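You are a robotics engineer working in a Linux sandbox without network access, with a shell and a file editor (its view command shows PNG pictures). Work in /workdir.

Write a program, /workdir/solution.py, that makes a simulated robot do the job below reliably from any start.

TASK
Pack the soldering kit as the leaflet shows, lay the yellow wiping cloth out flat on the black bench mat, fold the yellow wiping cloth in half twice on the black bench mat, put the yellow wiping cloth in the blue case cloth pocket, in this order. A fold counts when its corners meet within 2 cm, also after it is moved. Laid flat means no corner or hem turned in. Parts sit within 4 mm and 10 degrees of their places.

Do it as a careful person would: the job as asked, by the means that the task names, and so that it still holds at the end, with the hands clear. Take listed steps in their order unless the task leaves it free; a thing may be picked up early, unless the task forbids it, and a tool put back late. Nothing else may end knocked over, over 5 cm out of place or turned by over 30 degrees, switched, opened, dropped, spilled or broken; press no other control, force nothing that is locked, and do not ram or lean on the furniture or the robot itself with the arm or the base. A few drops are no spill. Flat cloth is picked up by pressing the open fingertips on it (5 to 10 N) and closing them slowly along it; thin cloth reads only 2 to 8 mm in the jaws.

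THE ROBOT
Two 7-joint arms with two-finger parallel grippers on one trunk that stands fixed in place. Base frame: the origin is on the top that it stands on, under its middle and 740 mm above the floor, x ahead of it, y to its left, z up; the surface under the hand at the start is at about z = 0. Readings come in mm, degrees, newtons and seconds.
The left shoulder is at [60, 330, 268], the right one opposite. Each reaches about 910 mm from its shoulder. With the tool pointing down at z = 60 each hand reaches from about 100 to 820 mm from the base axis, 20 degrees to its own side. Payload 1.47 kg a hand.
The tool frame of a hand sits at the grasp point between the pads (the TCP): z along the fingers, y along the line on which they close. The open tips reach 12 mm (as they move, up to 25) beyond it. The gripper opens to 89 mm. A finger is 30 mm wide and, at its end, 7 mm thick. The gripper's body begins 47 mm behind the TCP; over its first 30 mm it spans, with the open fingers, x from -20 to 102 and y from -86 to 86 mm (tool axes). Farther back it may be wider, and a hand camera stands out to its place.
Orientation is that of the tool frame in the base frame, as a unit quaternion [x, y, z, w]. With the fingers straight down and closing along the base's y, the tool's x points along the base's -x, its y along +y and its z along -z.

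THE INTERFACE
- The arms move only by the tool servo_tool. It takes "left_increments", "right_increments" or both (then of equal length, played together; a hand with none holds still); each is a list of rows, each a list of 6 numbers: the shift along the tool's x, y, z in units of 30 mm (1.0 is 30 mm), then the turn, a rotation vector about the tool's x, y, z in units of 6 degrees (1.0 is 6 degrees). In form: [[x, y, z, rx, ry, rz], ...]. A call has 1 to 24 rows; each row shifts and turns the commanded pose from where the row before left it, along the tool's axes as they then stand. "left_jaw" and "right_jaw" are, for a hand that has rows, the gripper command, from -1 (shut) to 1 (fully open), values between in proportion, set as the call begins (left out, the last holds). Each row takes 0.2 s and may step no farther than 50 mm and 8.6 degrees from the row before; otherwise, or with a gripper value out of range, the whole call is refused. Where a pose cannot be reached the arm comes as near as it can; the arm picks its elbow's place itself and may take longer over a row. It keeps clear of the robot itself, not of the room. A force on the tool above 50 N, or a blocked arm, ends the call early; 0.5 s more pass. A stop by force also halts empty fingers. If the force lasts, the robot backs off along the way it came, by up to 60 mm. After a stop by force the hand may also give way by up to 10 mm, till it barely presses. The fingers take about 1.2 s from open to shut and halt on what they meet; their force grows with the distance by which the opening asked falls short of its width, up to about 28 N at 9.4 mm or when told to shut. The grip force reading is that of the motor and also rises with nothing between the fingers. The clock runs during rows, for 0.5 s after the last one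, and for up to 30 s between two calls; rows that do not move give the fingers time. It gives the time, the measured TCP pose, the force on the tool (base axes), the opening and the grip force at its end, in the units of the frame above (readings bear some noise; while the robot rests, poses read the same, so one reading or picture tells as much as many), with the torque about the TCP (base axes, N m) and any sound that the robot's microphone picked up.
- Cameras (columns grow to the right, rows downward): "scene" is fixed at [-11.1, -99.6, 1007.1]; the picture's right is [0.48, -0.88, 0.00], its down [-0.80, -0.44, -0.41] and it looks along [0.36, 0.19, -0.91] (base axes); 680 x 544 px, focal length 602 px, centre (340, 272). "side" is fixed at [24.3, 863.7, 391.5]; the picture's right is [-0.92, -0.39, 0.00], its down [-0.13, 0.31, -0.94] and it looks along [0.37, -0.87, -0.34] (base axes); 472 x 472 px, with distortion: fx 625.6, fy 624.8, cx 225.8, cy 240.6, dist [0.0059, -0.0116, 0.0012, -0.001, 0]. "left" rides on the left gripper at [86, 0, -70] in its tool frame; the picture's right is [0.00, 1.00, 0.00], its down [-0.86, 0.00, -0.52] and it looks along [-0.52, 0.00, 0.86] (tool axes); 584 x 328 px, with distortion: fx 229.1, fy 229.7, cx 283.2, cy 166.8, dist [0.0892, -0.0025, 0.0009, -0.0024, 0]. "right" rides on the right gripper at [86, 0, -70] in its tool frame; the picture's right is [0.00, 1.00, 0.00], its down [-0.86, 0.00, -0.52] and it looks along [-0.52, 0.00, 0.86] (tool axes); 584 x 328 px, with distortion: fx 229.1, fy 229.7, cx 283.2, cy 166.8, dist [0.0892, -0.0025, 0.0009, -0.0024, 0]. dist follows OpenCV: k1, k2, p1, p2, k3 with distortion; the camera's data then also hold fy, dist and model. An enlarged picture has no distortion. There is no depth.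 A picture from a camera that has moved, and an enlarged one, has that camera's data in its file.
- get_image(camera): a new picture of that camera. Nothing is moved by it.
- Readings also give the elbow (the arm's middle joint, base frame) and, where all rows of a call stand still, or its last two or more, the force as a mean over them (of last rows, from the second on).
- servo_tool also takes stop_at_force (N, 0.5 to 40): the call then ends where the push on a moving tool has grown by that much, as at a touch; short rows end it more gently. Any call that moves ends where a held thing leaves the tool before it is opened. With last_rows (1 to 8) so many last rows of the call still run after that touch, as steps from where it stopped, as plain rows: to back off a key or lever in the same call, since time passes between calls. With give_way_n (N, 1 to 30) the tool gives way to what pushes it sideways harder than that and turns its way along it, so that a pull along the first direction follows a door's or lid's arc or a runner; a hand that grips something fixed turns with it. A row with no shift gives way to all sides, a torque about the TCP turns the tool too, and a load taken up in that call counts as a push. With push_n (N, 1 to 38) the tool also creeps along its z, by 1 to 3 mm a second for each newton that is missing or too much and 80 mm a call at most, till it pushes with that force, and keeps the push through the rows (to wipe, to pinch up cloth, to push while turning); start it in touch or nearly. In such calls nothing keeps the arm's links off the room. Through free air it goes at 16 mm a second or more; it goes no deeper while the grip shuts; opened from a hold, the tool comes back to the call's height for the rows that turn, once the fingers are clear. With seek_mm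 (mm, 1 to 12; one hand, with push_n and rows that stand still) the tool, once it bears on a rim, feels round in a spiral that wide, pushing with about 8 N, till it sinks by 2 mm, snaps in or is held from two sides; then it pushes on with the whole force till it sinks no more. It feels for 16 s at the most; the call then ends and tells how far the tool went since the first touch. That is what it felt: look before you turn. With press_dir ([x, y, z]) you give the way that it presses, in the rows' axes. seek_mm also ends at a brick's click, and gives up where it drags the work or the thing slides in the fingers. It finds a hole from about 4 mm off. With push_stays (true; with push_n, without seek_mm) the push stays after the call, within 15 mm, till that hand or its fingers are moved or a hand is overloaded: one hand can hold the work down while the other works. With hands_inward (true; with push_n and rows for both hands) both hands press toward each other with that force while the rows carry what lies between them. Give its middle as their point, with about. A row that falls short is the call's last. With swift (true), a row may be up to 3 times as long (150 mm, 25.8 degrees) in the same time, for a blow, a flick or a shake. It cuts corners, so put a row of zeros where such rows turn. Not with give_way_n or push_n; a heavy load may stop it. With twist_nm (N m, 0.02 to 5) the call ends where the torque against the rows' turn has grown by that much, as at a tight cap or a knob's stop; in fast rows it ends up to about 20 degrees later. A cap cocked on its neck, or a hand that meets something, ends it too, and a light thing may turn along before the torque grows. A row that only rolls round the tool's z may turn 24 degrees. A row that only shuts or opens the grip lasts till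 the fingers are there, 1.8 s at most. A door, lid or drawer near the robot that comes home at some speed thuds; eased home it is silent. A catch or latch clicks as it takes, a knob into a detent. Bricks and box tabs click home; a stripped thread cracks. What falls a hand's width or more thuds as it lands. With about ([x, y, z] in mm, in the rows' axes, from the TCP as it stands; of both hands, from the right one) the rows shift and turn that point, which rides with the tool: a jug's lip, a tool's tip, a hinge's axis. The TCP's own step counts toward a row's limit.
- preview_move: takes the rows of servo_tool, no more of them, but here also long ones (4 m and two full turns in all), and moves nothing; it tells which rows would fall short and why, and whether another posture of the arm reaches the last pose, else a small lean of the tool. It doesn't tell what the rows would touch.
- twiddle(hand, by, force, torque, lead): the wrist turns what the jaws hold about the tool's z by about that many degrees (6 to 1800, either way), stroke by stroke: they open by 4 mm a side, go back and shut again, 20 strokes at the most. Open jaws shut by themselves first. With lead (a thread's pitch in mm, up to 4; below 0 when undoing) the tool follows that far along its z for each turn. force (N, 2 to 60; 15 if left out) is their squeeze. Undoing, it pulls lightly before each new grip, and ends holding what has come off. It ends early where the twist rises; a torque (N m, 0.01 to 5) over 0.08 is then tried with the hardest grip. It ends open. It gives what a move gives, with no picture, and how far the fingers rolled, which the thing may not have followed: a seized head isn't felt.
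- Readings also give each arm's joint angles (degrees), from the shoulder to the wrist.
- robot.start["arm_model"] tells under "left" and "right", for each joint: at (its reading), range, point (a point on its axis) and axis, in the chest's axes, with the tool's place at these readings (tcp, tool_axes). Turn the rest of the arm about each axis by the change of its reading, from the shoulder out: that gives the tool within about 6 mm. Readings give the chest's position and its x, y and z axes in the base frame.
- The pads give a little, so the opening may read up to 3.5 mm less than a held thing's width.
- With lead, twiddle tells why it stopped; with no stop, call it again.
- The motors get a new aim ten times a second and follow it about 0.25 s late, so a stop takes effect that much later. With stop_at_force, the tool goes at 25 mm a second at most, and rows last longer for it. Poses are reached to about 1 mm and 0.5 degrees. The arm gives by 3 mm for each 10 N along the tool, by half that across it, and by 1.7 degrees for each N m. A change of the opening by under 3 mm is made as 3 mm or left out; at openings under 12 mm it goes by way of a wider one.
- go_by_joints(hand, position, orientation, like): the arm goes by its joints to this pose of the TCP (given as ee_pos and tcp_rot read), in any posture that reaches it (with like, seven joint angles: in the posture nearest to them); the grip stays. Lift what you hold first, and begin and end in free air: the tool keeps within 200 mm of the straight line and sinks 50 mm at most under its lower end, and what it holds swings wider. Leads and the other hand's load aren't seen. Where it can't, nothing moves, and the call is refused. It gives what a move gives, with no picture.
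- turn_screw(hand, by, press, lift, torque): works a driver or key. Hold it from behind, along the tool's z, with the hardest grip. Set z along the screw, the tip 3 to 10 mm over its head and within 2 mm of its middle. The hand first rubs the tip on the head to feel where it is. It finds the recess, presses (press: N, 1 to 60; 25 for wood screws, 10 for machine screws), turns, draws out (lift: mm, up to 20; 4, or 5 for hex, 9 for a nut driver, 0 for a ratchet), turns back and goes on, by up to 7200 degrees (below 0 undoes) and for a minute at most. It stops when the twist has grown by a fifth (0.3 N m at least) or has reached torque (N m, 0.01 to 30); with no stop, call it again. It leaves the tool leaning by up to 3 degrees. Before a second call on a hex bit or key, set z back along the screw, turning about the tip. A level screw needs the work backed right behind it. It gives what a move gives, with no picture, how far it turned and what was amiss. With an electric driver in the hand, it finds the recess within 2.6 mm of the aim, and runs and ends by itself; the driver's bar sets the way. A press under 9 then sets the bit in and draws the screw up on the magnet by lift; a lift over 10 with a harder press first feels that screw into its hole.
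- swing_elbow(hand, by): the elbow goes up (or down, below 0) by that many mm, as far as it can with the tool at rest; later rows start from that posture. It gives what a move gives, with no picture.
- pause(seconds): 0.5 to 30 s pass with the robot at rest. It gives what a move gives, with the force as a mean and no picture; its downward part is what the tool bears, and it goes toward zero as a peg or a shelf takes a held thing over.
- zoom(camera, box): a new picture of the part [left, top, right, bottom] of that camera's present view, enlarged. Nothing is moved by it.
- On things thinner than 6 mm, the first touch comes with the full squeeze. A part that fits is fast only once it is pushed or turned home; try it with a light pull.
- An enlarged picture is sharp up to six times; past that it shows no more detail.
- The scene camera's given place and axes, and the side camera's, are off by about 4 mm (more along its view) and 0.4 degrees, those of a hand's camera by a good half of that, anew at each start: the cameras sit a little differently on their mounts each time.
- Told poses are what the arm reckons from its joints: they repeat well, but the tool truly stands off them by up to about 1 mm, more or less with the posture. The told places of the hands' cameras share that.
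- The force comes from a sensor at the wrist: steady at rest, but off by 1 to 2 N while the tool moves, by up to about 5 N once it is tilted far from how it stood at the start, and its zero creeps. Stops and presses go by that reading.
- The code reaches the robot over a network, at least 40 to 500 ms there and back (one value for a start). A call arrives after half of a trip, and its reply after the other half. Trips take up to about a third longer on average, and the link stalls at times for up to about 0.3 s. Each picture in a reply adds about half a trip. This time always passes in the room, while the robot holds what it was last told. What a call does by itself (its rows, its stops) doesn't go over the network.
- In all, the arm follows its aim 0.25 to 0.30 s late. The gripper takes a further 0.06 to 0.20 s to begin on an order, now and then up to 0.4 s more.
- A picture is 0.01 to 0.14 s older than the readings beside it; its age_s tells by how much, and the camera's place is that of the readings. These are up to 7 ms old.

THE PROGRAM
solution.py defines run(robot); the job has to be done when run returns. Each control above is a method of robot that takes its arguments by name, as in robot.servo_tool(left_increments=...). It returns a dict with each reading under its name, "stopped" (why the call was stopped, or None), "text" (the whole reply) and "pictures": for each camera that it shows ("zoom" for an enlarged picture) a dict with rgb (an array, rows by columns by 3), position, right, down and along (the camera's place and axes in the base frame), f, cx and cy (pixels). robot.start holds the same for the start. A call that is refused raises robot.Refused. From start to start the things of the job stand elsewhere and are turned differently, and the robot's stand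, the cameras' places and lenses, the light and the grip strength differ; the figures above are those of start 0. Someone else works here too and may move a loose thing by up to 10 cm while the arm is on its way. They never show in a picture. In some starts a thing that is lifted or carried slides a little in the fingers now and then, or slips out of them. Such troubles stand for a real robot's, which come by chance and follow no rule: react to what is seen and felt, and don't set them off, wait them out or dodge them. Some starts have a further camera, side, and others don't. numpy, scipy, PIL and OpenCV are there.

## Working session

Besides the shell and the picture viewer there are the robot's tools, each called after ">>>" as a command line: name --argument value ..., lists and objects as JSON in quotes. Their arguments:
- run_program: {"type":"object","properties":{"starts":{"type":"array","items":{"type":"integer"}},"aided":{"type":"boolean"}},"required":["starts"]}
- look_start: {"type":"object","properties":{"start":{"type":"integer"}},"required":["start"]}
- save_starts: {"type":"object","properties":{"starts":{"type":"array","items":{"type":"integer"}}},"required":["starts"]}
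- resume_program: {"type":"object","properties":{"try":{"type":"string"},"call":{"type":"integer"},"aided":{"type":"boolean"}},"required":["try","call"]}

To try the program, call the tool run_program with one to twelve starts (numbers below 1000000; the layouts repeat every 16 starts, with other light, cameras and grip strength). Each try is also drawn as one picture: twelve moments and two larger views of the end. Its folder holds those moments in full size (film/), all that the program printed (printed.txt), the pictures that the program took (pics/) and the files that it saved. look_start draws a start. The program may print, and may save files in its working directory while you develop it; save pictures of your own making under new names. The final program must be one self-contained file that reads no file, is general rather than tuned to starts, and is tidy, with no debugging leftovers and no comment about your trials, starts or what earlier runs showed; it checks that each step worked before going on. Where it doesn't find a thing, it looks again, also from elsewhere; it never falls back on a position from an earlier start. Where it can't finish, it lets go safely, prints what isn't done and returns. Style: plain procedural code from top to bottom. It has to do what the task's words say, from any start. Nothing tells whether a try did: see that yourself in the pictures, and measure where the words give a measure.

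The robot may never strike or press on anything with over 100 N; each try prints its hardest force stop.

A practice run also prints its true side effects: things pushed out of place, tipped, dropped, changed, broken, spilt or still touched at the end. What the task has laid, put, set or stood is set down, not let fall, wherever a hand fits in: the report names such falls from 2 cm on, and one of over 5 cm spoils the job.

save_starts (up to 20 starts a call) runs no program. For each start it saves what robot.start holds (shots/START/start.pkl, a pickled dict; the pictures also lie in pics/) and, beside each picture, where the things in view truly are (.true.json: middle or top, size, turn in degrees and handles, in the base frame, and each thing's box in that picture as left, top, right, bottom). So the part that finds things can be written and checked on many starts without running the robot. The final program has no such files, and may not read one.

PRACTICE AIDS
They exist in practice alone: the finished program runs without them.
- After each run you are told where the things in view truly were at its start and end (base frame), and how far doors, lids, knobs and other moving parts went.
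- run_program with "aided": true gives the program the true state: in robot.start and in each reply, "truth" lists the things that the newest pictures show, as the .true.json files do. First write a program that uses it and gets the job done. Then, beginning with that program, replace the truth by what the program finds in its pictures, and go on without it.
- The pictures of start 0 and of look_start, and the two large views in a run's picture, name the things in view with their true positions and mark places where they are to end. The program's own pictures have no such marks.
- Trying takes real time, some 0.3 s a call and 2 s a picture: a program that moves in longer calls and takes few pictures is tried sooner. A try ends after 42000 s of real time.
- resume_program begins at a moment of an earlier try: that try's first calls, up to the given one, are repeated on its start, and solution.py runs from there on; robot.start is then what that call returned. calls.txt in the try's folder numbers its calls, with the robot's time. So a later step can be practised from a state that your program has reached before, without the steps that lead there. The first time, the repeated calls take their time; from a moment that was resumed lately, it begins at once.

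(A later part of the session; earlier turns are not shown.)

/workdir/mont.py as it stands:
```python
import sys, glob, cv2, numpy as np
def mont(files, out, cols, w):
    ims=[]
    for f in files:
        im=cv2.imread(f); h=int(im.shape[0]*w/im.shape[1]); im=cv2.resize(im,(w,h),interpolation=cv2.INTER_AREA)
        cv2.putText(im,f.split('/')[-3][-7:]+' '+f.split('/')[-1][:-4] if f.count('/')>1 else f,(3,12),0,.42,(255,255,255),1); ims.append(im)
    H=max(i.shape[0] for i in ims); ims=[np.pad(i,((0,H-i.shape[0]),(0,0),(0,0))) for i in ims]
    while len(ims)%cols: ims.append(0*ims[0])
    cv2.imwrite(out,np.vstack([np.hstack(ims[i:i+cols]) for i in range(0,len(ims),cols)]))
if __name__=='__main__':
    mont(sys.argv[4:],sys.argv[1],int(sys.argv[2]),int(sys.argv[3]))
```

```bash
cd /workdir; cat e0.py e1c.py e9z.py; echo ------; cat /tmp/x.py; cat cl.sh spc.sh; nproc; free -g
```

```text
import base64
def restore(robot):
    job = pickle.loads(base64.b64decode(_JOB))
    for c in job['cameras'].values(): c['rgb'] = np.zeros(c['rgb'], np.float32)
    job['robot'] = Spy(robot)
    job['reading'] = job['robot'].pause(seconds=.5)
    return job
def truth_cloth(job, camera='scene', label=''):
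    if camera == 'scene':
        whole = job['cameras'][camera]
        px = project(whole, block_around(job['mat'] @ frame((0, -40, 0)), (190, 240), 30)) if label[:1] != 'P' else project(whole, block_around(job['case'], (190, 130), 30))
        size = np.array([680, 544]); half = min(max(np.ptp(px, axis=0) / size), 1) * size / 2
        mid = np.clip((px.min(0) + px.max(0)) / 2, half, size - half)
        r = job['robot'].zoom(camera='scene', box=[int(v) for v in np.r_[mid - half, mid + half]])
    else:
        r = job['robot'].get_image(camera=camera)
    for t in r.get('truth') or []:
        if t['name'] == 'yellow wiping cloth':
            log(label, {k: (np.array(v).astype(int).tolist() if isinstance(v, list) else v) for k, v in t.items() if k not in ('box', 'name', 'corners')})
            return np.array(t['own_corners'])
    log(label, 'no truth')
def A(*a): return np.array(a, float)
def press_shut(job, hands, force=7):
    rows = {h + '_increments': [[0.0] * 6] * 2 for h in hands}
    job['reading'] = job['robot'].servo_tool(**rows, push_n=force)
    rows = {h + '_increments': [[0.0] * 6] * 7 for h in hands}
    job['reading'] = job['robot'].servo_tool(**rows, push_n=force, **{h + '_jaw': -1.0 for h in hands})
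    log('pinch', [(stance(job, h), opening(job, h), job['reading'][h + '_force']) for h in hands], job['reading']['stopped'])
def goto(job, goals, speed=150):
    s = move(job, goals, speed)
    off = {h: np.abs(stance(job, h) - g).max() for h, g in goals.items()}
    if s or max(off.values()) > 3: log('OFF', s, {h: stance(job, h) - g for h, g in goals.items()})
def quick_clear(job):
    move(job, {h: parking(h) for h in HANDS}, 240)
    scene = take(job, 'scene')
    job['case'], job['mat'] = find_case(scene)[0], find_mat(scene)[0]
    T = {t['name']: t for t in job['robot'].start['truth'] + job['robot'].get_image(camera='scene')['truth']}
    job['mat'] = frame((*T['black bench mat']['top'][:2], 0))
    job['case'] = frame((345, job['mat'][1, 3] + 330, 0))
    dy = job['mat'][1, 3]
    items = [t for n, t in T.items() if any(n.endswith(k.split()[1]) for k in PARTS)]
    items.sort(key=lambda t: -t['foot_top_z'][1])
    view = None
    def line(a, b):
        n = math.ceil(max(np.linalg.norm((b - a)[:3]) / 48, np.abs(b - a)[3:].sum() / 8) + .01)
        return list(np.linspace(a, b, n + 1)[1:])
    for i, t in enumerate(items):
        p = np.array(t['centre']); yaw = 0 if p[0] > 400 else 45
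        if 'brush' in t['name']:
            pose = find_part(scene, t['name'].split()[0] + ' brush', area=work_area(job))[0]
            yaw = (math.degrees(math.atan2(pose[1, 2], pose[0, 2])) + 10) % 180 - 10
            p = p - 18 * pose[:3, 2]
        elif t['size'][0] != t['size'][1]:
            yaw = (t['yaw'] + 10) % 180 - 10
        z = max(t['foot_top_z'][1] - 10, 32) if t['foot_top_z'][1] < 70 else t['foot_top_z'][1] - 28
        g = A(p[0], p[1], z, yaw, 0, 0); up = A(p[0], p[1], 190 if i < 2 else 130, yaw, 0, 0)
        here = stance(job, 'left')
        w = (t['size'][0] if t['size'][0] == t['size'][1] else 32) + 22
        follow(job, {'left': line(here, up) + [up] + line(up, g)}, left_jaw=2 * w / 89 - 1)
        set_jaws(job, {'left': 0})
        out = A(250 + 25 * i, 520 + dy + 45 * (i % 2), up[2], yaw, 0, 0)
        follow(job, {'left': line(g, up) + line(up, out) + line(out, A(*out[:2], z + 50, *out[3:]))})
        set_jaws(job, {'left': w})
        move(job, {'left': out}, 240)
    move(job, {'left': parking('left')}, 240)

def at(hand, tip, yaw, lean=(0, 0), width=0):
    """stance for a fingertip place; lean = direction*degrees that the wrist leans to"""
    R = Rotation.from_rotvec([-lean[1], lean[0], 0], degrees=True).as_matrix() @ pose_of((0, 0, 0, yaw, 0, 0))[:3, :3]
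    low = 15 * abs(R[2, 0]) + (width / 2 + 7) * abs(R[2, 1])
    s = stance_of(frame(np.array(tip, float) + [0, 0, low] - R[:, 2] * tip_reach(width), R), hand)
    s[3] += 360 * round((yaw - s[3]) / 360)
    return s
def still(job, hands, n=2, **k):
    job['reading'] = job['robot'].servo_tool(**{h + '_increments': [[0.] * 6] * n for h in hands}, **k)
def jaws(hands, w): return {h + '_jaw': 2 * w / 89 - 1 for h in hands}
def grip(job, hands): return [(opening(job, h), job['reading'][h + '_grasp_force']) for h in hands]
def pinch(job, g, W=30, F=7, above=60, mode=0):
    set_jaws(job, {h: W for h in g})
    goto(job, {h: s + above * UP for h, s in g.items()}, 220)
    goto(job, g)
    still(job, g, 4, push_n=F)
    t0 = job['reading']['time']
    still(job, g, 2, push_n=F, **jaws(g, 4 if mode == 1 else 0))
    o, t1 = [grip(job, g)], job['reading']['time']
    if mode == 1:
        still(job, g, 2, push_n=F, **jaws(g, 0)); o.append(grip(job, g))
    weak = [h for h in g if job['reading'][h + '_grasp_force'] < 15]
    if mode == 2 and weak:
        still(job, weak, 1, **jaws(weak, 7)); o.append(grip(job, g))
        still(job, weak, 1, **jaws(weak, 0)); o.append(grip(job, g))
    s = move(job, {h: stance(job, h) + 14 * UP for h in g}, 60)
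    log('pinch', (W, F, mode), t1 - t0, o, grip(job, g), bool(s))
    return [h for h in g if opening(job, h) < 1.2]
def corner_spot(c, i, j, k, along, inward, z):
    """near corner i: along the edge toward j, inward toward k"""
    p = c[i] + along * unit((c[j] - c[i]) * [1, 1, 0]) + inward * unit((c[k] - c[i]) * [1, 1, 0])
    return A(p[0], p[1], z)
def let_go(job, hands, W=36, F=None):
    if F:
        job['reading'] = job['robot'].servo_tool(**{h + '_increments': [[0.] * 6] * 2 for h in hands}, push_n=F)
    set_jaws(job, {h: W for h in hands})
    goto(job, {h: stance(job, h) + 60 * UP for h in hands}, 80)
def away(job):
    dy = job['mat'][1, 3]
    goto(job, {'left': A(330, 330 + max(dy, 0), 280, 45, 0, 0), 'right': A(330, -380 + min(dy, 0), 280, -45, 0, 0)}, 240)
def snap_side(job, p):
    if 'side' in job['robot'].start['pictures']:
        v = prepare(job['robot'].start['pictures']['side'], np.ones(3), np.eye(4))
        c = np.clip(project(v, np.array(p, float)), 110, 362)
        job['robot'].zoom(camera='side', box=[int(x) for x in np.r_[c - 110, c + 110]])
def swing(job, starts, ends, yaws, height, leans0, leans1, count=20):
    t = np.linspace(0, 1, count + 1)[1:]
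    share = (1 - np.cos(np.pi * t)) / 2
    paths = {h: [at(h, starts[h] + s * (ends[h] - starts[h]) + [0, 0, height * np.sin(np.pi * u) ** 1.3], yaws[h], leans0[h] + s * (leans1[h] - leans0[h])) for s, u in zip(share, t)] for h in ends}
    s = follow(job, paths)
    log('swing', s, [(opening(job, h), stance(job, h) - paths[h][-1]) for h in ends])
def pinch_retry(job, g, W=44, above=120):
    failed = pinch(job, g, W, 7, above, 2)
    for _ in range(2):
        if failed: failed = pinch(job, {h: g[h] for h in failed}, W, 10, 15, 2)
    return failed
def slide(job, shifts, n, **k):
    s = follow(job, {h: np.linspace(stance(job, h), stance(job, h) + np.r_[d, 0, 0, 0], n + 1)[1:] for h, d in shifts.items()}, **k)
    log('slide', bool(s), [(stance(job, h)[:3], np.array(job['reading'][h + '_force'])) for h in shifts])
def fold_y(job, c, W=44, tail=4, short=52, hz=10, lean=(0, 0)):
    b = W / 2 + tail
    starts = {'left': corner_spot(c, 2, 1, 3, 16, b, 6), 'right': corner_spot(c, 1, 2, 0, 16, b, 6)}
    g = {h: at(h, starts[h], 0, width=W) for h in HANDS}
    goto(job, {'left': A(starts['left'][0], c[3][1], 200, 0, 0, 0), 'right': g['right'] + 150 * UP}, 240)
    if pinch_retry(job, g, W, 100): return False
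    c = truth_cloth(job, 'left', 'pinched')
    ends = {'left': corner_spot(c, 3, 0, 2, 16, short, 4 + hz), 'right': corner_spot(c, 0, 3, 1, 16, short, 4 + hz)}
    zero = {h: A(0, 0) for h in HANDS}
    swing(job, {h: starts[h] + [0, 0, 10] for h in starts}, ends, {h: 0 for h in HANDS}, 95, zero, {h: A(*lean) for h in HANDS})
    truth_cloth(job, 'left', 'over')
    return True
def drag(job, spots, goals, yaws, F=5, W=0):
    set_jaws(job, {h: W for h in spots})
    g = {h: at(h, spots[h], yaws[h], width=W) for h in spots}
    goto(job, {h: s + 70 * UP for h, s in g.items()}, 220)
    goto(job, g)
    still(job, g, 4, push_n=F)
    n = int(max(np.linalg.norm((goals[h] - spots[h])[:2]) for h in g) / 9) + 2
    slide(job, {h: (goals[h] - spots[h]) * [1, 1, 0] for h in g}, n, push_n=F)
    goto(job, {h: stance(job, h) + 100 * UP for h in g})
def lift_lay(job, spots, yaws, leans, d, half, back, cams=('left',)):
    """spots: pinched places; d: direction of laying; half: hanging length; the fold ends half - back beyond the spots"""
    def P(s, z): return {h: at(h, np.r_[(spots[h] + s * d)[:2], z], yaws[h], leans[h]) for h in spots}
    goto(job, P(0, 40))
    truth_cloth(job, 'scene', 'raised')
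    goto(job, P(-back * .5, half - 20), 120)
    goto(job, P(-back - 15, half + 8), 120)
    truth_cloth(job, 'scene', 'hanging')
    way = [P(-back - 15, half + 8), P(-back + 15, half - 22), P(-back + half - 45, 32), P(-back + half - 12, 16)]
    follow(job, {h: np.vstack([np.linspace(a[h], b[h], n + 1)[1:] for a, b, n in zip(way, way[1:], (4, 12, 4))]) for h in spots})
    truth_cloth(job, cams[0], 'laid')
    slide(job, {h: 22 * d for h in spots}, 3, **jaws(spots, 50))
    goto(job, {h: stance(job, h) + np.r_[10 * d[:2], 90, 0, 0, 0] for h in spots})
def line_path(job, ways, counts, **k):
    first = {h: stance(job, h) for h in ways[0]}
    ways = [first] + ways
    s = follow(job, {h: np.vstack([np.linspace(a[h], b[h], n + 1)[1:] for a, b, n in zip(ways, ways[1:], counts)]) for h in first}, **k)
    off = {h: stance(job, h) - ways[-1][h] for h in first}
    if s or max(np.abs(o).max() for o in off.values()) > 4: log('OFF', s, off)
def lay_flat(job, c, tail=40):
    m = job['mat'][:3, 3]; W = 44
    g = {'right': at('right', corner_spot(c, 2, 3, 1, 18, W / 2 + tail, 5), -90, width=W), 'left': at('left', corner_spot(c, 3, 2, 0, 18, W / 2 + tail, 6), 90, width=W)}
    half = np.linalg.norm((g['left'] - g['right'])[:2]) / 2 - 3
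    y0 = (g['left'][1] + g['right'][1]) / 2
    goto(job, {h: s + 170 * UP for h, s in g.items()}, 240)
    if pinch_retry(job, g, W, 60): return
    def both(x, z, y=m[1], lean=0): return {h: at(h, (x, y + SIDE[h] * half, z), 90 * SIDE[h], (lean, 0)) for h in HANDS}
    goto(job, both(370, 110, y0))
    goto(job, both(270, 225, (y0 + m[1]) / 2))
    goto(job, both(160, 225, lean=20))
    line_path(job, [both(160, 195, lean=20), both(310, 50), both(325, 48), both(295, 12)], (2, 12, 2, 5))
    truth_cloth(job, 'left', 'laid')
    slide(job, {h: A(-16, 0, 0) for h in HANDS}, 2, **jaws(HANDS, 36))
    slide(job, {h: A(-22, 0, 4) for h in HANDS}, 2)
    goto(job, {h: stance(job, h) + 100 * UP for h in HANDS})
    c = truth_cloth(job, 'left', 'released')
    spots = {'left': corner_spot(c, 3, 2, 0, 16, 10, 6), 'right': corner_spot(c, 2, 3, 1, 16, 10, 6)}
    drag(job, spots, {h: A(452, m[1] + SIDE[h] * 154, 0) for h in HANDS}, {'left': 90, 'right': -90})
def clear(job):
    goto(job, {'left': A(420, 300, 260, 0, 0, 0), 'right': A(260, -330, 260, 0, 0, 0)}, 240)
def is_flat(c): return min(c[2][0] - c[1][0], c[3][0] - c[0][0]) > 260
def edge_pinch(job, hems, d, yaws, layers, W=44, out=3, F=8, leans=None, tilt=None):
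    """hems: places on the edge; d: inward direction"""
    tilt = math.degrees(math.atan((1.5 * layers - .4) / (W + 7))) if tilt is None else tilt
    leans = leans or {h: A(0, 0) for h in hems}
    g = {h: at(h, np.r_[(hems[h] + (W / 2 - out) * d)[:2], 4 + 2 * layers], yaws[h], leans[h] - tilt * d[:2], W) for h in hems}
    set_jaws(job, {h: W for h in g})
    goto(job, {h: s + 50 * UP for h, s in g.items()}, 220); goto(job, g)
    still(job, g, 3, push_n=F)
    log('pressed', [(stance(job, h)[2:], np.array(job['reading'][h + '_force']), np.array(job['reading'][h + '_ft_torque']) * 100) for h in g])
    truth_cloth(job, 'left', 'pressed')
    follow(job, {h: np.linspace(stance(job, h), stance(job, h) + np.r_[d * (W / 2 - 3), 0, 0, 0], 4)[1:] for h in g}, push_n=F, **jaws(g, 0))
    o = [grip(job, g)]
    for h in g: job['robot'].zoom(camera=h, box=[170, 110, 400, 280])
    if min(job['reading'][h + '_grasp_force'] for h in g) < 12:
        weak = [h for h in g if job['reading'][h + '_grasp_force'] < 12]
        still(job, weak, 1, **jaws(weak, max(opening(job, h) for h in weak) + 4)); still(job, weak, 1, **jaws(weak, 0)); o.append(grip(job, g))
    move(job, {h: stance(job, h) + 14 * UP for h in g}, 60)
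    log('edge pinch', o, grip(job, g))
    return [h for h in g if opening(job, h) < 1.2]
def tip(job, h): return apply(tool(job, h), (0, 0, 24.3))
def carry_over(job, ends, d, yaws, height, z, leans=None):
    leans = leans or {h: A(0, 0) for h in ends}
    swing(job, {h: tip(job, h) for h in ends}, {h: np.r_[ends[h][:2], z + 9] for h in ends}, yaws, height, leans, leans, 18)
    truth_cloth(job, 'left', 'over')
    slide(job, {h: 18 * d - A(0, 0, 4) for h in ends}, 3, **jaws(ends, 48))
    truth_cloth(job, 'left', 'opened')
    slide(job, {h: 40 * d for h in ends}, 4)
    goto(job, {h: stance(job, h) + 100 * UP for h in ends})

_exp = run
def run(robot):
    try: _exp(robot)
    except Exception: log(traceback.format_exc())
------
def run(robot):
    job = restore(robot); robot = job['robot']
    m = job['mat'][:3, 3]
    set_jaws(job, {'left': 0})
    goto(job, {'left': at('left', (385, 122, 60), 45)}); goto(job, {'left': at('left', (385, 122, 6), 45)}); goto(job, {'left': at('left', (440, 172, 6), 45)}, 60)
    goto(job, {'left': at('left', (420, 172, 150), 0)})
    c = truth_cloth(job, 'left', 'wiped')
    d = A(0, 1, 0); yaws = {h: 0 for h in HANDS}
    hems = {'left': corner_spot(c, 2, 1, 3, 16, 0, 0), 'right': corner_spot(c, 1, 2, 0, 16, 0, 0)}
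    goto(job, {'left': A(420, 0, 200, 0, 0, 0), 'right': A(180, -140, 200, 0, 0, 0)}, 240)
    if edge_pinch(job, hems, d, yaws, 1): return
    c = truth_cloth(job, 'left', 'pinched')
    carry_over(job, {'left': corner_spot(c, 3, 0, 2, 16, 40, 0), 'right': corner_spot(c, 0, 3, 1, 16, 40, 0)}, d, yaws, 110, 5)
    clear(job)
    c = truth_cloth(job, label='fold 1')
    d = A(-1, 0, 0); yaws = {'left': 270, 'right': -270}; leans = {'left': A(0, 0), 'right': A(0, 0)}
    xf, yo = max(c[2][0], c[3][0]), min(c[2][1], c[3][1])
    hems = {'left': A(xf, yo - 15, 0), 'right': A(xf, 22, 0)}
    goto(job, {'left': A(330, 330, 280, 270, 0, 0), 'right': A(330, -330, 280, -270, 0, 0)}, 240)
    if edge_pinch(job, hems, d, yaws, 2, 50): return
    c = truth_cloth(job, 'left', 'pinched')
    xn = (c[0][0] + c[1][0]) / 2
    carry_over(job, {h: A(xn + 44, hems[h][1], 0) for h in HANDS}, d, yaws, 90, 8)
    goto(job, {'left': A(400, 380, 280, 270, 0, 0), 'right': A(300, -380, 280, -270, 0, 0)}, 240)
    c = truth_cloth(job, label='fold 2')
#!/bin/sh
# cl.sh RUN starts... : compact cloth log
r=$1; shift
for s in "$@"; do echo "== $s"; sed -e "s/'centre': \[[^]]*\], //; s/'own_corners'://; s/'lies_open'://; s/'top_z'://; s/array//g; s/  */ /g; s/[{}']//g; s/^\[ *[0-9]* */[/" runs/${r}_start$s/log.txt | grep -v -e '^.* start ' | cut -c1-${W:-170}; done
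#!/bin/sh
# spc.sh RUN 'n|n' : compact replies
grep -E "^#($2) " runs/$1/spy.txt | sed -E 's/(left|right)_(tcp_rot|joint angles|elbow|mean force): \[[^]]*\] \| //g; s/(left|right) joints allow[^|]*\| //g; s/chest.*//; s/servo_tool real [0-9.]* //; s/_increments//g; s/left_/L/g; s/right_/R/g; s/ee_pos: //g; s/time: [0-9.]* . //; s/ft_torque/tq/g; s/grasp_force/gf/g; s/opening/o/g' | cut -c1-420
2
               total        used        free      shared  buff/cache   available
Mem:               3           0           3           0           0           3
Swap:              0           0           0
```

```bash
cd /workdir; ./cl.sh 029 12; ls runs/029_start12/pics | grep png | tail -22 | tr '\n' ' '; ./cl.sh 027 12 | head -12; ./cl.sh 026 12 | tail -8
```

```text
== 12
[519.0 #7] wiped  26.0, [[189, 210, 5], [182, -127, 3], [455, -133, 3], [450, 192, 20]], 0.98
[527.9 #12] pressed [(([25.8, 0.1, -0.2, 1.5]), ([-1.9, 3.5, 9.4]), ([-3., 19., 3.])), (([26.4, -0.1, 0.1, 1.3]), ([-3. , -2.4, 11.2]), ([-6., 8., 3.]))]
[527.9 #13] pressed  26.0, [[189, 210, 5], [182, -127, 3], [456, -133, 3], [450, 192, 20]], 0.98
[535.4 #19] edge pinch [[(9.2, 4.7), (10.5, 24.0)], [(2.5, 23.7), (10.5, 23.5)]] [(2.5, 23.4), (10.5, 22.9)]
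[535.4 #20] pinched  30.0, [[189, 210, 5], [185, -92, 14], [456, -95, 11], [450, 192, 20]], 0.89
[540.3 #21] swing None [(2.5, ([ 1.2, 1. , 0.7, 0.3, -0.6, -0.1])), (10.5, ([ 0.5, -0.2, 0.6, -0.3, -0.2, 0.1]))]
[540.3 #22] over  29.0, [[189, 210, 5], [193, 165, 14], [453, 153, 15], [446, 178, 27]], 0.46
[542.6 #23] slide False [(([434.6, 170.9, 34.2]), ([0.6, 1.6, 0.9])), (([205.6, 186.9, 35.1]), ([ 0. , -0.3, 0.4]))]
[542.6 #24] opened  27.0, [[189, 210, 5], [190, 171, 25], [454, 148, 12], [459, 189, 10]], 0.46
[544.5 #25] slide False [(([434.4, 211.3, 34.1]), ([1.1, 0. , 0.5])), (([205. , 226.7, 34.7]), ([ 0.5, -3.4, 0. ]))]
[550.1 #28] fold 1  31.0, [[189, 210, 1], [190, 210, 12], [451, 199, 31], [458, 188, 14]], 0.5
[568.2 #34] pressed [(([ 25.2, 270.2, 0. , -2.6]), ([-0.6, 1.4, 7.4]), ([-17., 5., 0.])), (([ 25.6, -270.2, 0. , 2.3]), ([ 0.6, -0.3, 5.3]), ([ 1., -8., 3.]))]
[568.2 #35] pressed  30.0, [[189, 210, 1], [190, 210, 12], [452, 198, 30], [457, 187, 15]], 0.5
[572.5 #39] edge pinch [[(10.5, 20.7), (0.0, 19.5)]] [(9.2, 19.9), (0.0, 20.1)]
368_zoom.png 376_left.png 382_left.png 384_zoom.png 385_zoom.png 389_left.png 391_left.png 393_left.png 398_zoom.png 405_left.png 407_zoom.png 408_zoom.png == 12
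[493.6 #2] c  21.0, [[163, 168, 5], [167, -165, 3], [445, -162, 3], [422, 145, 21]], 1.0
[501.0 #7] slide False [(([167. , 149.3, 27.7]), ([4. , 0.3, 4.7])), (([ 171. , -143.6, 30.1]), ([ 0.2, -0.3, 0.2]))]
[503.0 #8] OFF None left: ([-1.1, 1.5, -2.4, 0.2, -0.2, 0.3]), right: ([-1.9, -6. , -4.5, 0.2, -0.9, -0.1])
[507.1 #10] flat  16.0, [[149, 168, 4], [156, -163, 3], [435, -166, 3], [412, 147, 16]], 1.0
[528.0 #18] pinch (44, 7, 2) 6.0 [[(2.5, 5.6), (4.8, 4.3)], [(6.8, 0.0), (6.8, 0.0)], [(2.5, 19.3), (2.5, 21.0)]] [(2.5, 19.8), (2.5, 20.7)] False
[529.2 #20] raised  54.0, [[174, 136, 4], [184, -128, 3], [440, -142, 3], [434, 125, 16]], 0.83
[533.5 #23] hanging  171.0, [[176, -80, 6], [202, -105, 3], [453, -119, 18], [445, -65, 21]], 0.15
[538.8 #25] laid  29.0, [[172, -59, 3], [196, -95, 3], [457, -93, 4], [437, -75, 11]], 0.47
[540.5 #26] slide False [(([436.2, 65.6, 39.6]), ([0.9, 1.3, 0.2])), (([204.2, 77.8, 41.2]), ([ 0. , -0.2, 0.4]))]
[545.9 #29] fold 1  20.0, [[172, -58, 3], [194, -91, 3], [457, -93, 3], [437, -74, 11]], 0.49
[575.8 #39] pinch (44, 7, 2) 6.0 [[(2.5, 2.4), (2.5, 8.4)], [(7.2, 0.0), (6.8, 0.0)], [(1.5, 17.9), (2.5, 20.6)]] [(1.5, 17.1), (2.5, 20.6)] False
[491.9 #10] pulled back  21.0, [[163, 168, 5], [167, -165, 3], [445, -162, 3], [422, 145, 21]], 1.0
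[512.2 #19] pinch (44, 7, 2) 6.0 [[(2.8, 6.2), (2.5, 6.0)], [(7.5, 0.1), (6.8, 0.1)], [(2.5, 17.0), (2.5, 19.5)]] [(2.5, 16.9), (2.5, 20.1)] False
[523.6 #24] laid  30.0, [[166, 185, 5], [154, -149, 3], [287, -160, 4], [307, 152, 3]], 0.58
[525.2 #25] slide False [(([278.8, 136.7, 36.6]), ([1. , 1.1, 0.8])), (([ 279.9, -134.9, 35.6]), ([ 0.4, -0.3, 0.6]))]
[526.4 #26] slide False [(([257.6, 136.5, 40.7]), ([0.9, 1.1, 0.2])), (([ 257.9, -134.8, 40.5]), ([ 0.7, -0.5, 0. ]))]
[528.4 #28] released  22.0, [[166, 185, 5], [154, -149, 3], [287, -160, 3], [307, 152, 3]], 0.57
[539.8 #33] slide False [(([450.4, 153.3, 27.6]), ([-2.6, 0.5, 5.1])), (([ 452.7, -152.9, 26.3]), ([-2.4, -0.4, 4. ]))]
[545.8 #36] flat  25.0, [[271, 219, 2], [205, -97, 3], [316, -123, 4], [403, 165, 3]], 0.68
```

```bash
cd /workdir; p=runs/029_start12/pics; python3 mont.py v/m.png 2 780 $p/376_left.png $p/384_zoom.png $p/389_left.png $p/391_left.png $p/393_left.png $p/398_zoom.png
```

```text
(no output)
```

View /workdir/v/m.png

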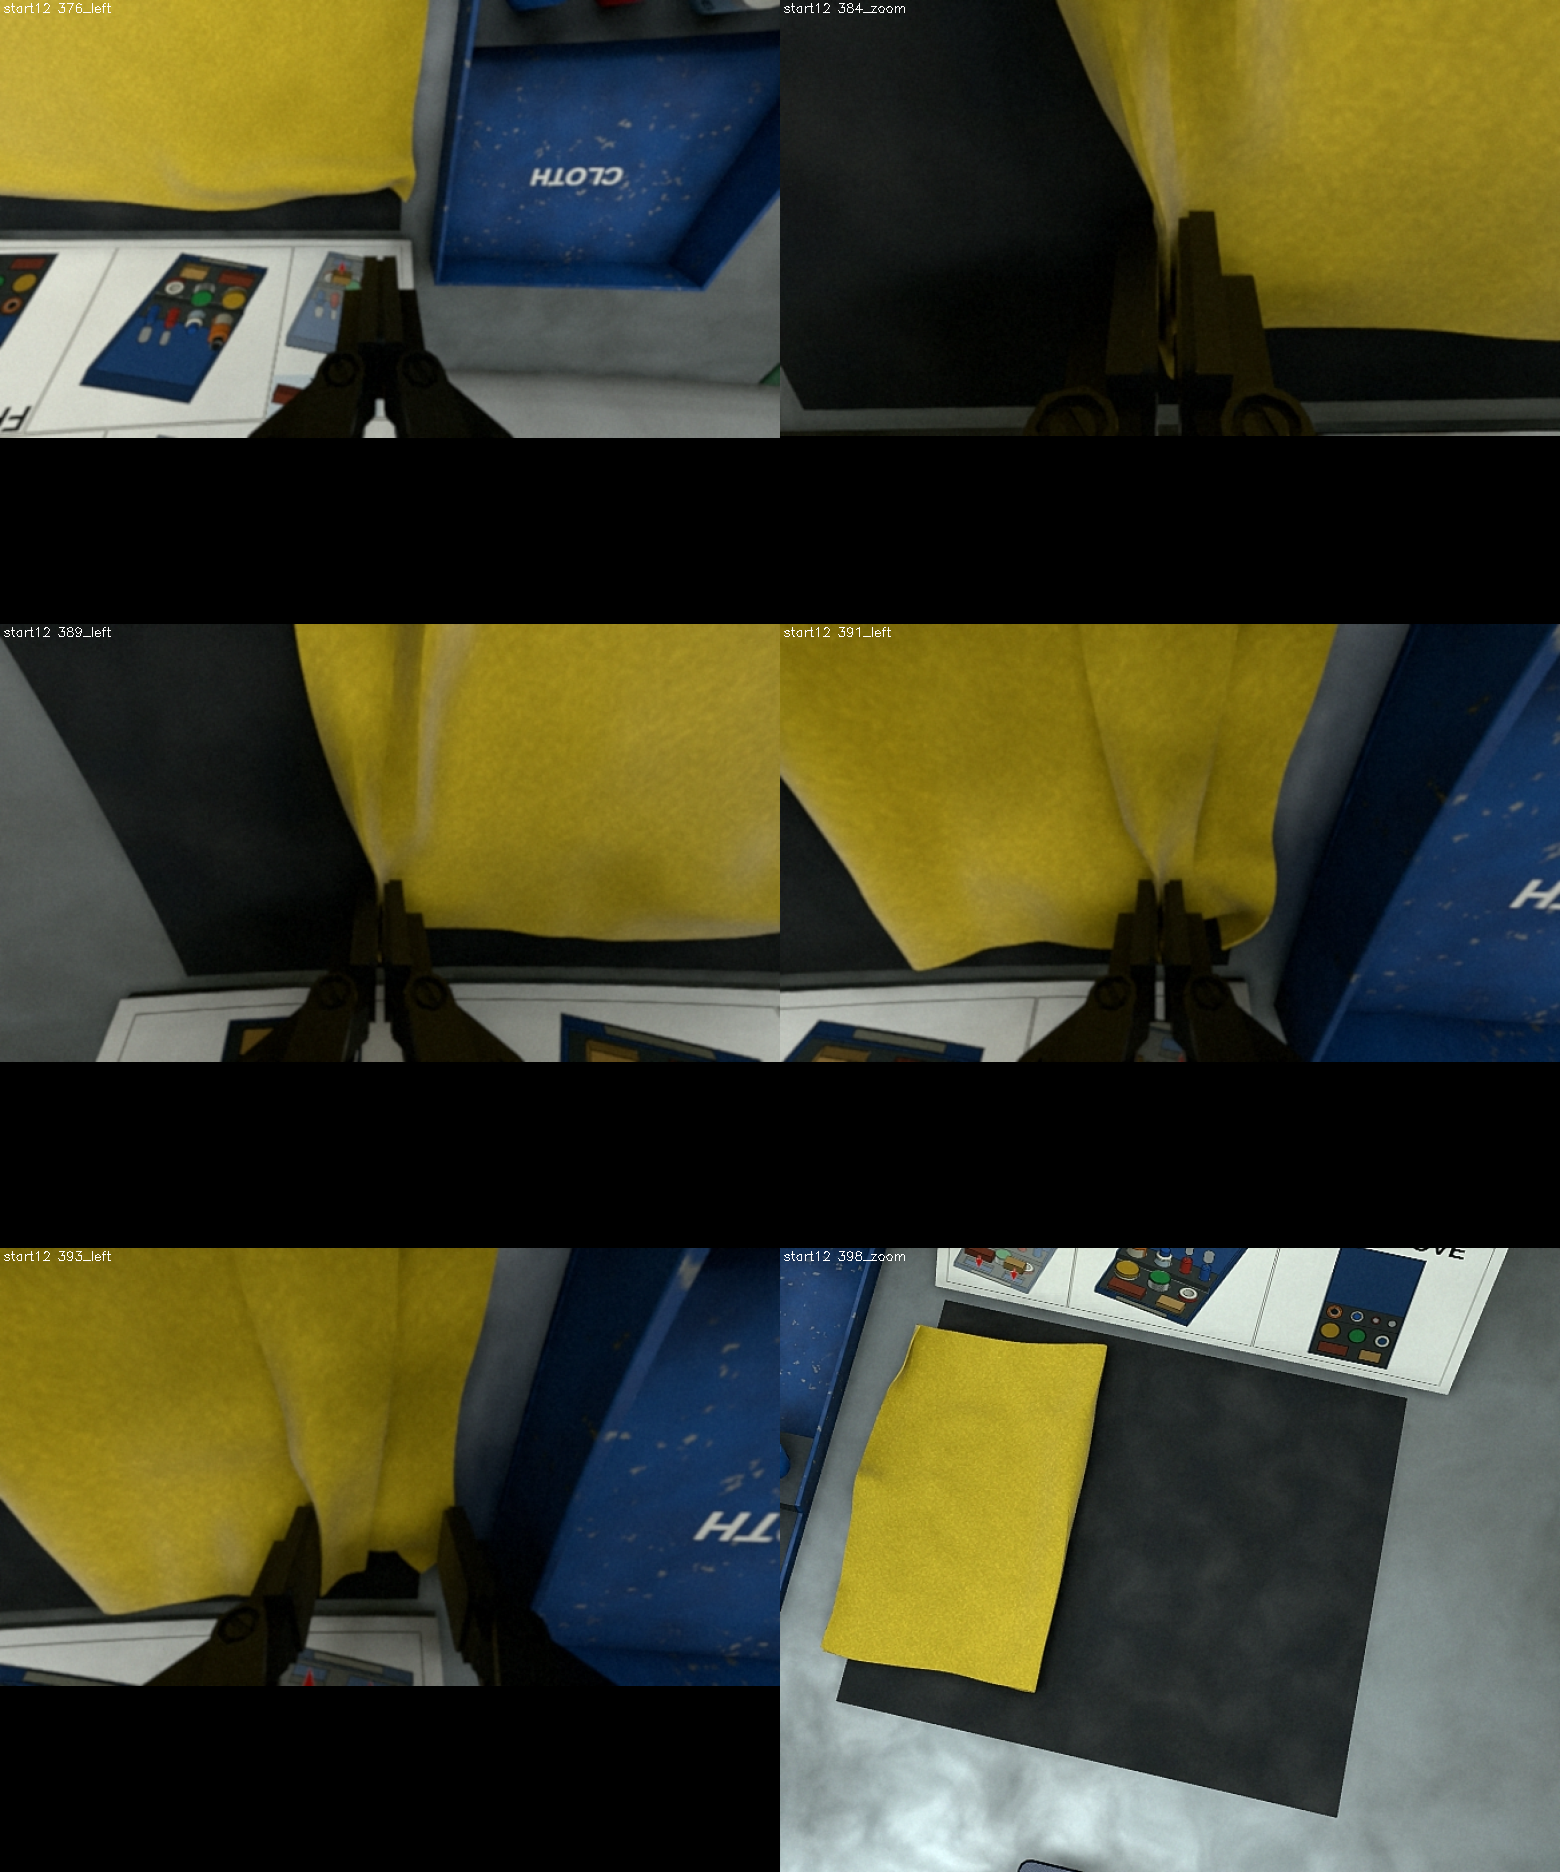

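```bash
cd /workdir; ./cl.sh 018 12; ls runs/018_start12/pics | grep png | tail -12 | tr '\n' ' '; ./cl.sh 021 12; ls runs/021_start12/pics | grep png | tail -8 | tr '\n' ' '
```

```text
== 12
[385.2 #8] [427.3 -24.9 28.2 89.8 0.8 -0.2] [0.4, -2.8, 5.6]
[387.6 #9] OFF None left: ([-0.5, 2.9, -3.7, -0. , -0.6, 0.1])
[387.6 #10] dragged  24.0, [[197, -149, 3], [175, -315, 1], [448, -363, 1], [444, -26, 4]], 0.79
[402.6 #17] pinch (34, 7, 1) 2.2 [[(4.5, 2.2), (3.2, 0.7)], [(2.5, 23.6), (0.0, 19.4)]] [(2.5, 24.2), (0.0, 19.7)] True
280_scene.png 282_zoom.png 290_left.png == 12
[389.2 #2] c  24.0, [[197, -149, 3], [175, -315, 1], [448, -363, 1], [444, -26, 4]], 0.79
[406.8 #10] pinch (44, 7, 2) 6.0 [[(2.8, 6.9), (2.5, 23.6)], [(7.5, 0.0), (2.5, 23.6)], [(2.5, 17.5), (2.5, 23.9)]] [(2.5, 17.6), (2.5, 24.4)] False
[413.7 #14] hanging  289.0, [[134, 157, 45], [152, -146, 41], [164, -166, 268], [169, 173, 262]], 0.09
[419.1 #16] laid  22.0, [[180, 176, 4], [174, -149, 3], [410, -165, 2], [416, 169, 3]], 0.87
[422.4 #18] [[0.7, 1.2, 0.3], [-0.2, -0.2, 0.1]]
[424.6 #20] released  16.0, [[183, 175, 5], [176, -151, 3], [406, -167, 3], [410, 164, 3]], 0.9
[427.7 #22] flat  16.0, [[183, 175, 5], [176, -151, 3], [406, -167, 3], [410, 164, 3]], 0.9
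292_left.png 294_left.png 307_zoom.png 309_left.png 313_left.png 315_zoom.png 
```

```bash
cd /workdir; p=runs/018_start12/pics; q=runs/021_start12/pics; python3 mont.py v/m.png 2 700 $p/282_zoom.png $p/290_left.png $q/307_zoom.png $q/315_zoom.png; ls runs/018_start12/pics | grep png | tail -5; grep -n "zoom\|get_image" runs/018_start12/calls.txt | tail -4
```

```text
280_scene.png
282_zoom.png
290_left.png
238:238 362.6 s get_image
242:242 370.1 s get_image
244:244 371.8 s zoom
252:252 387.8 s get_image
```

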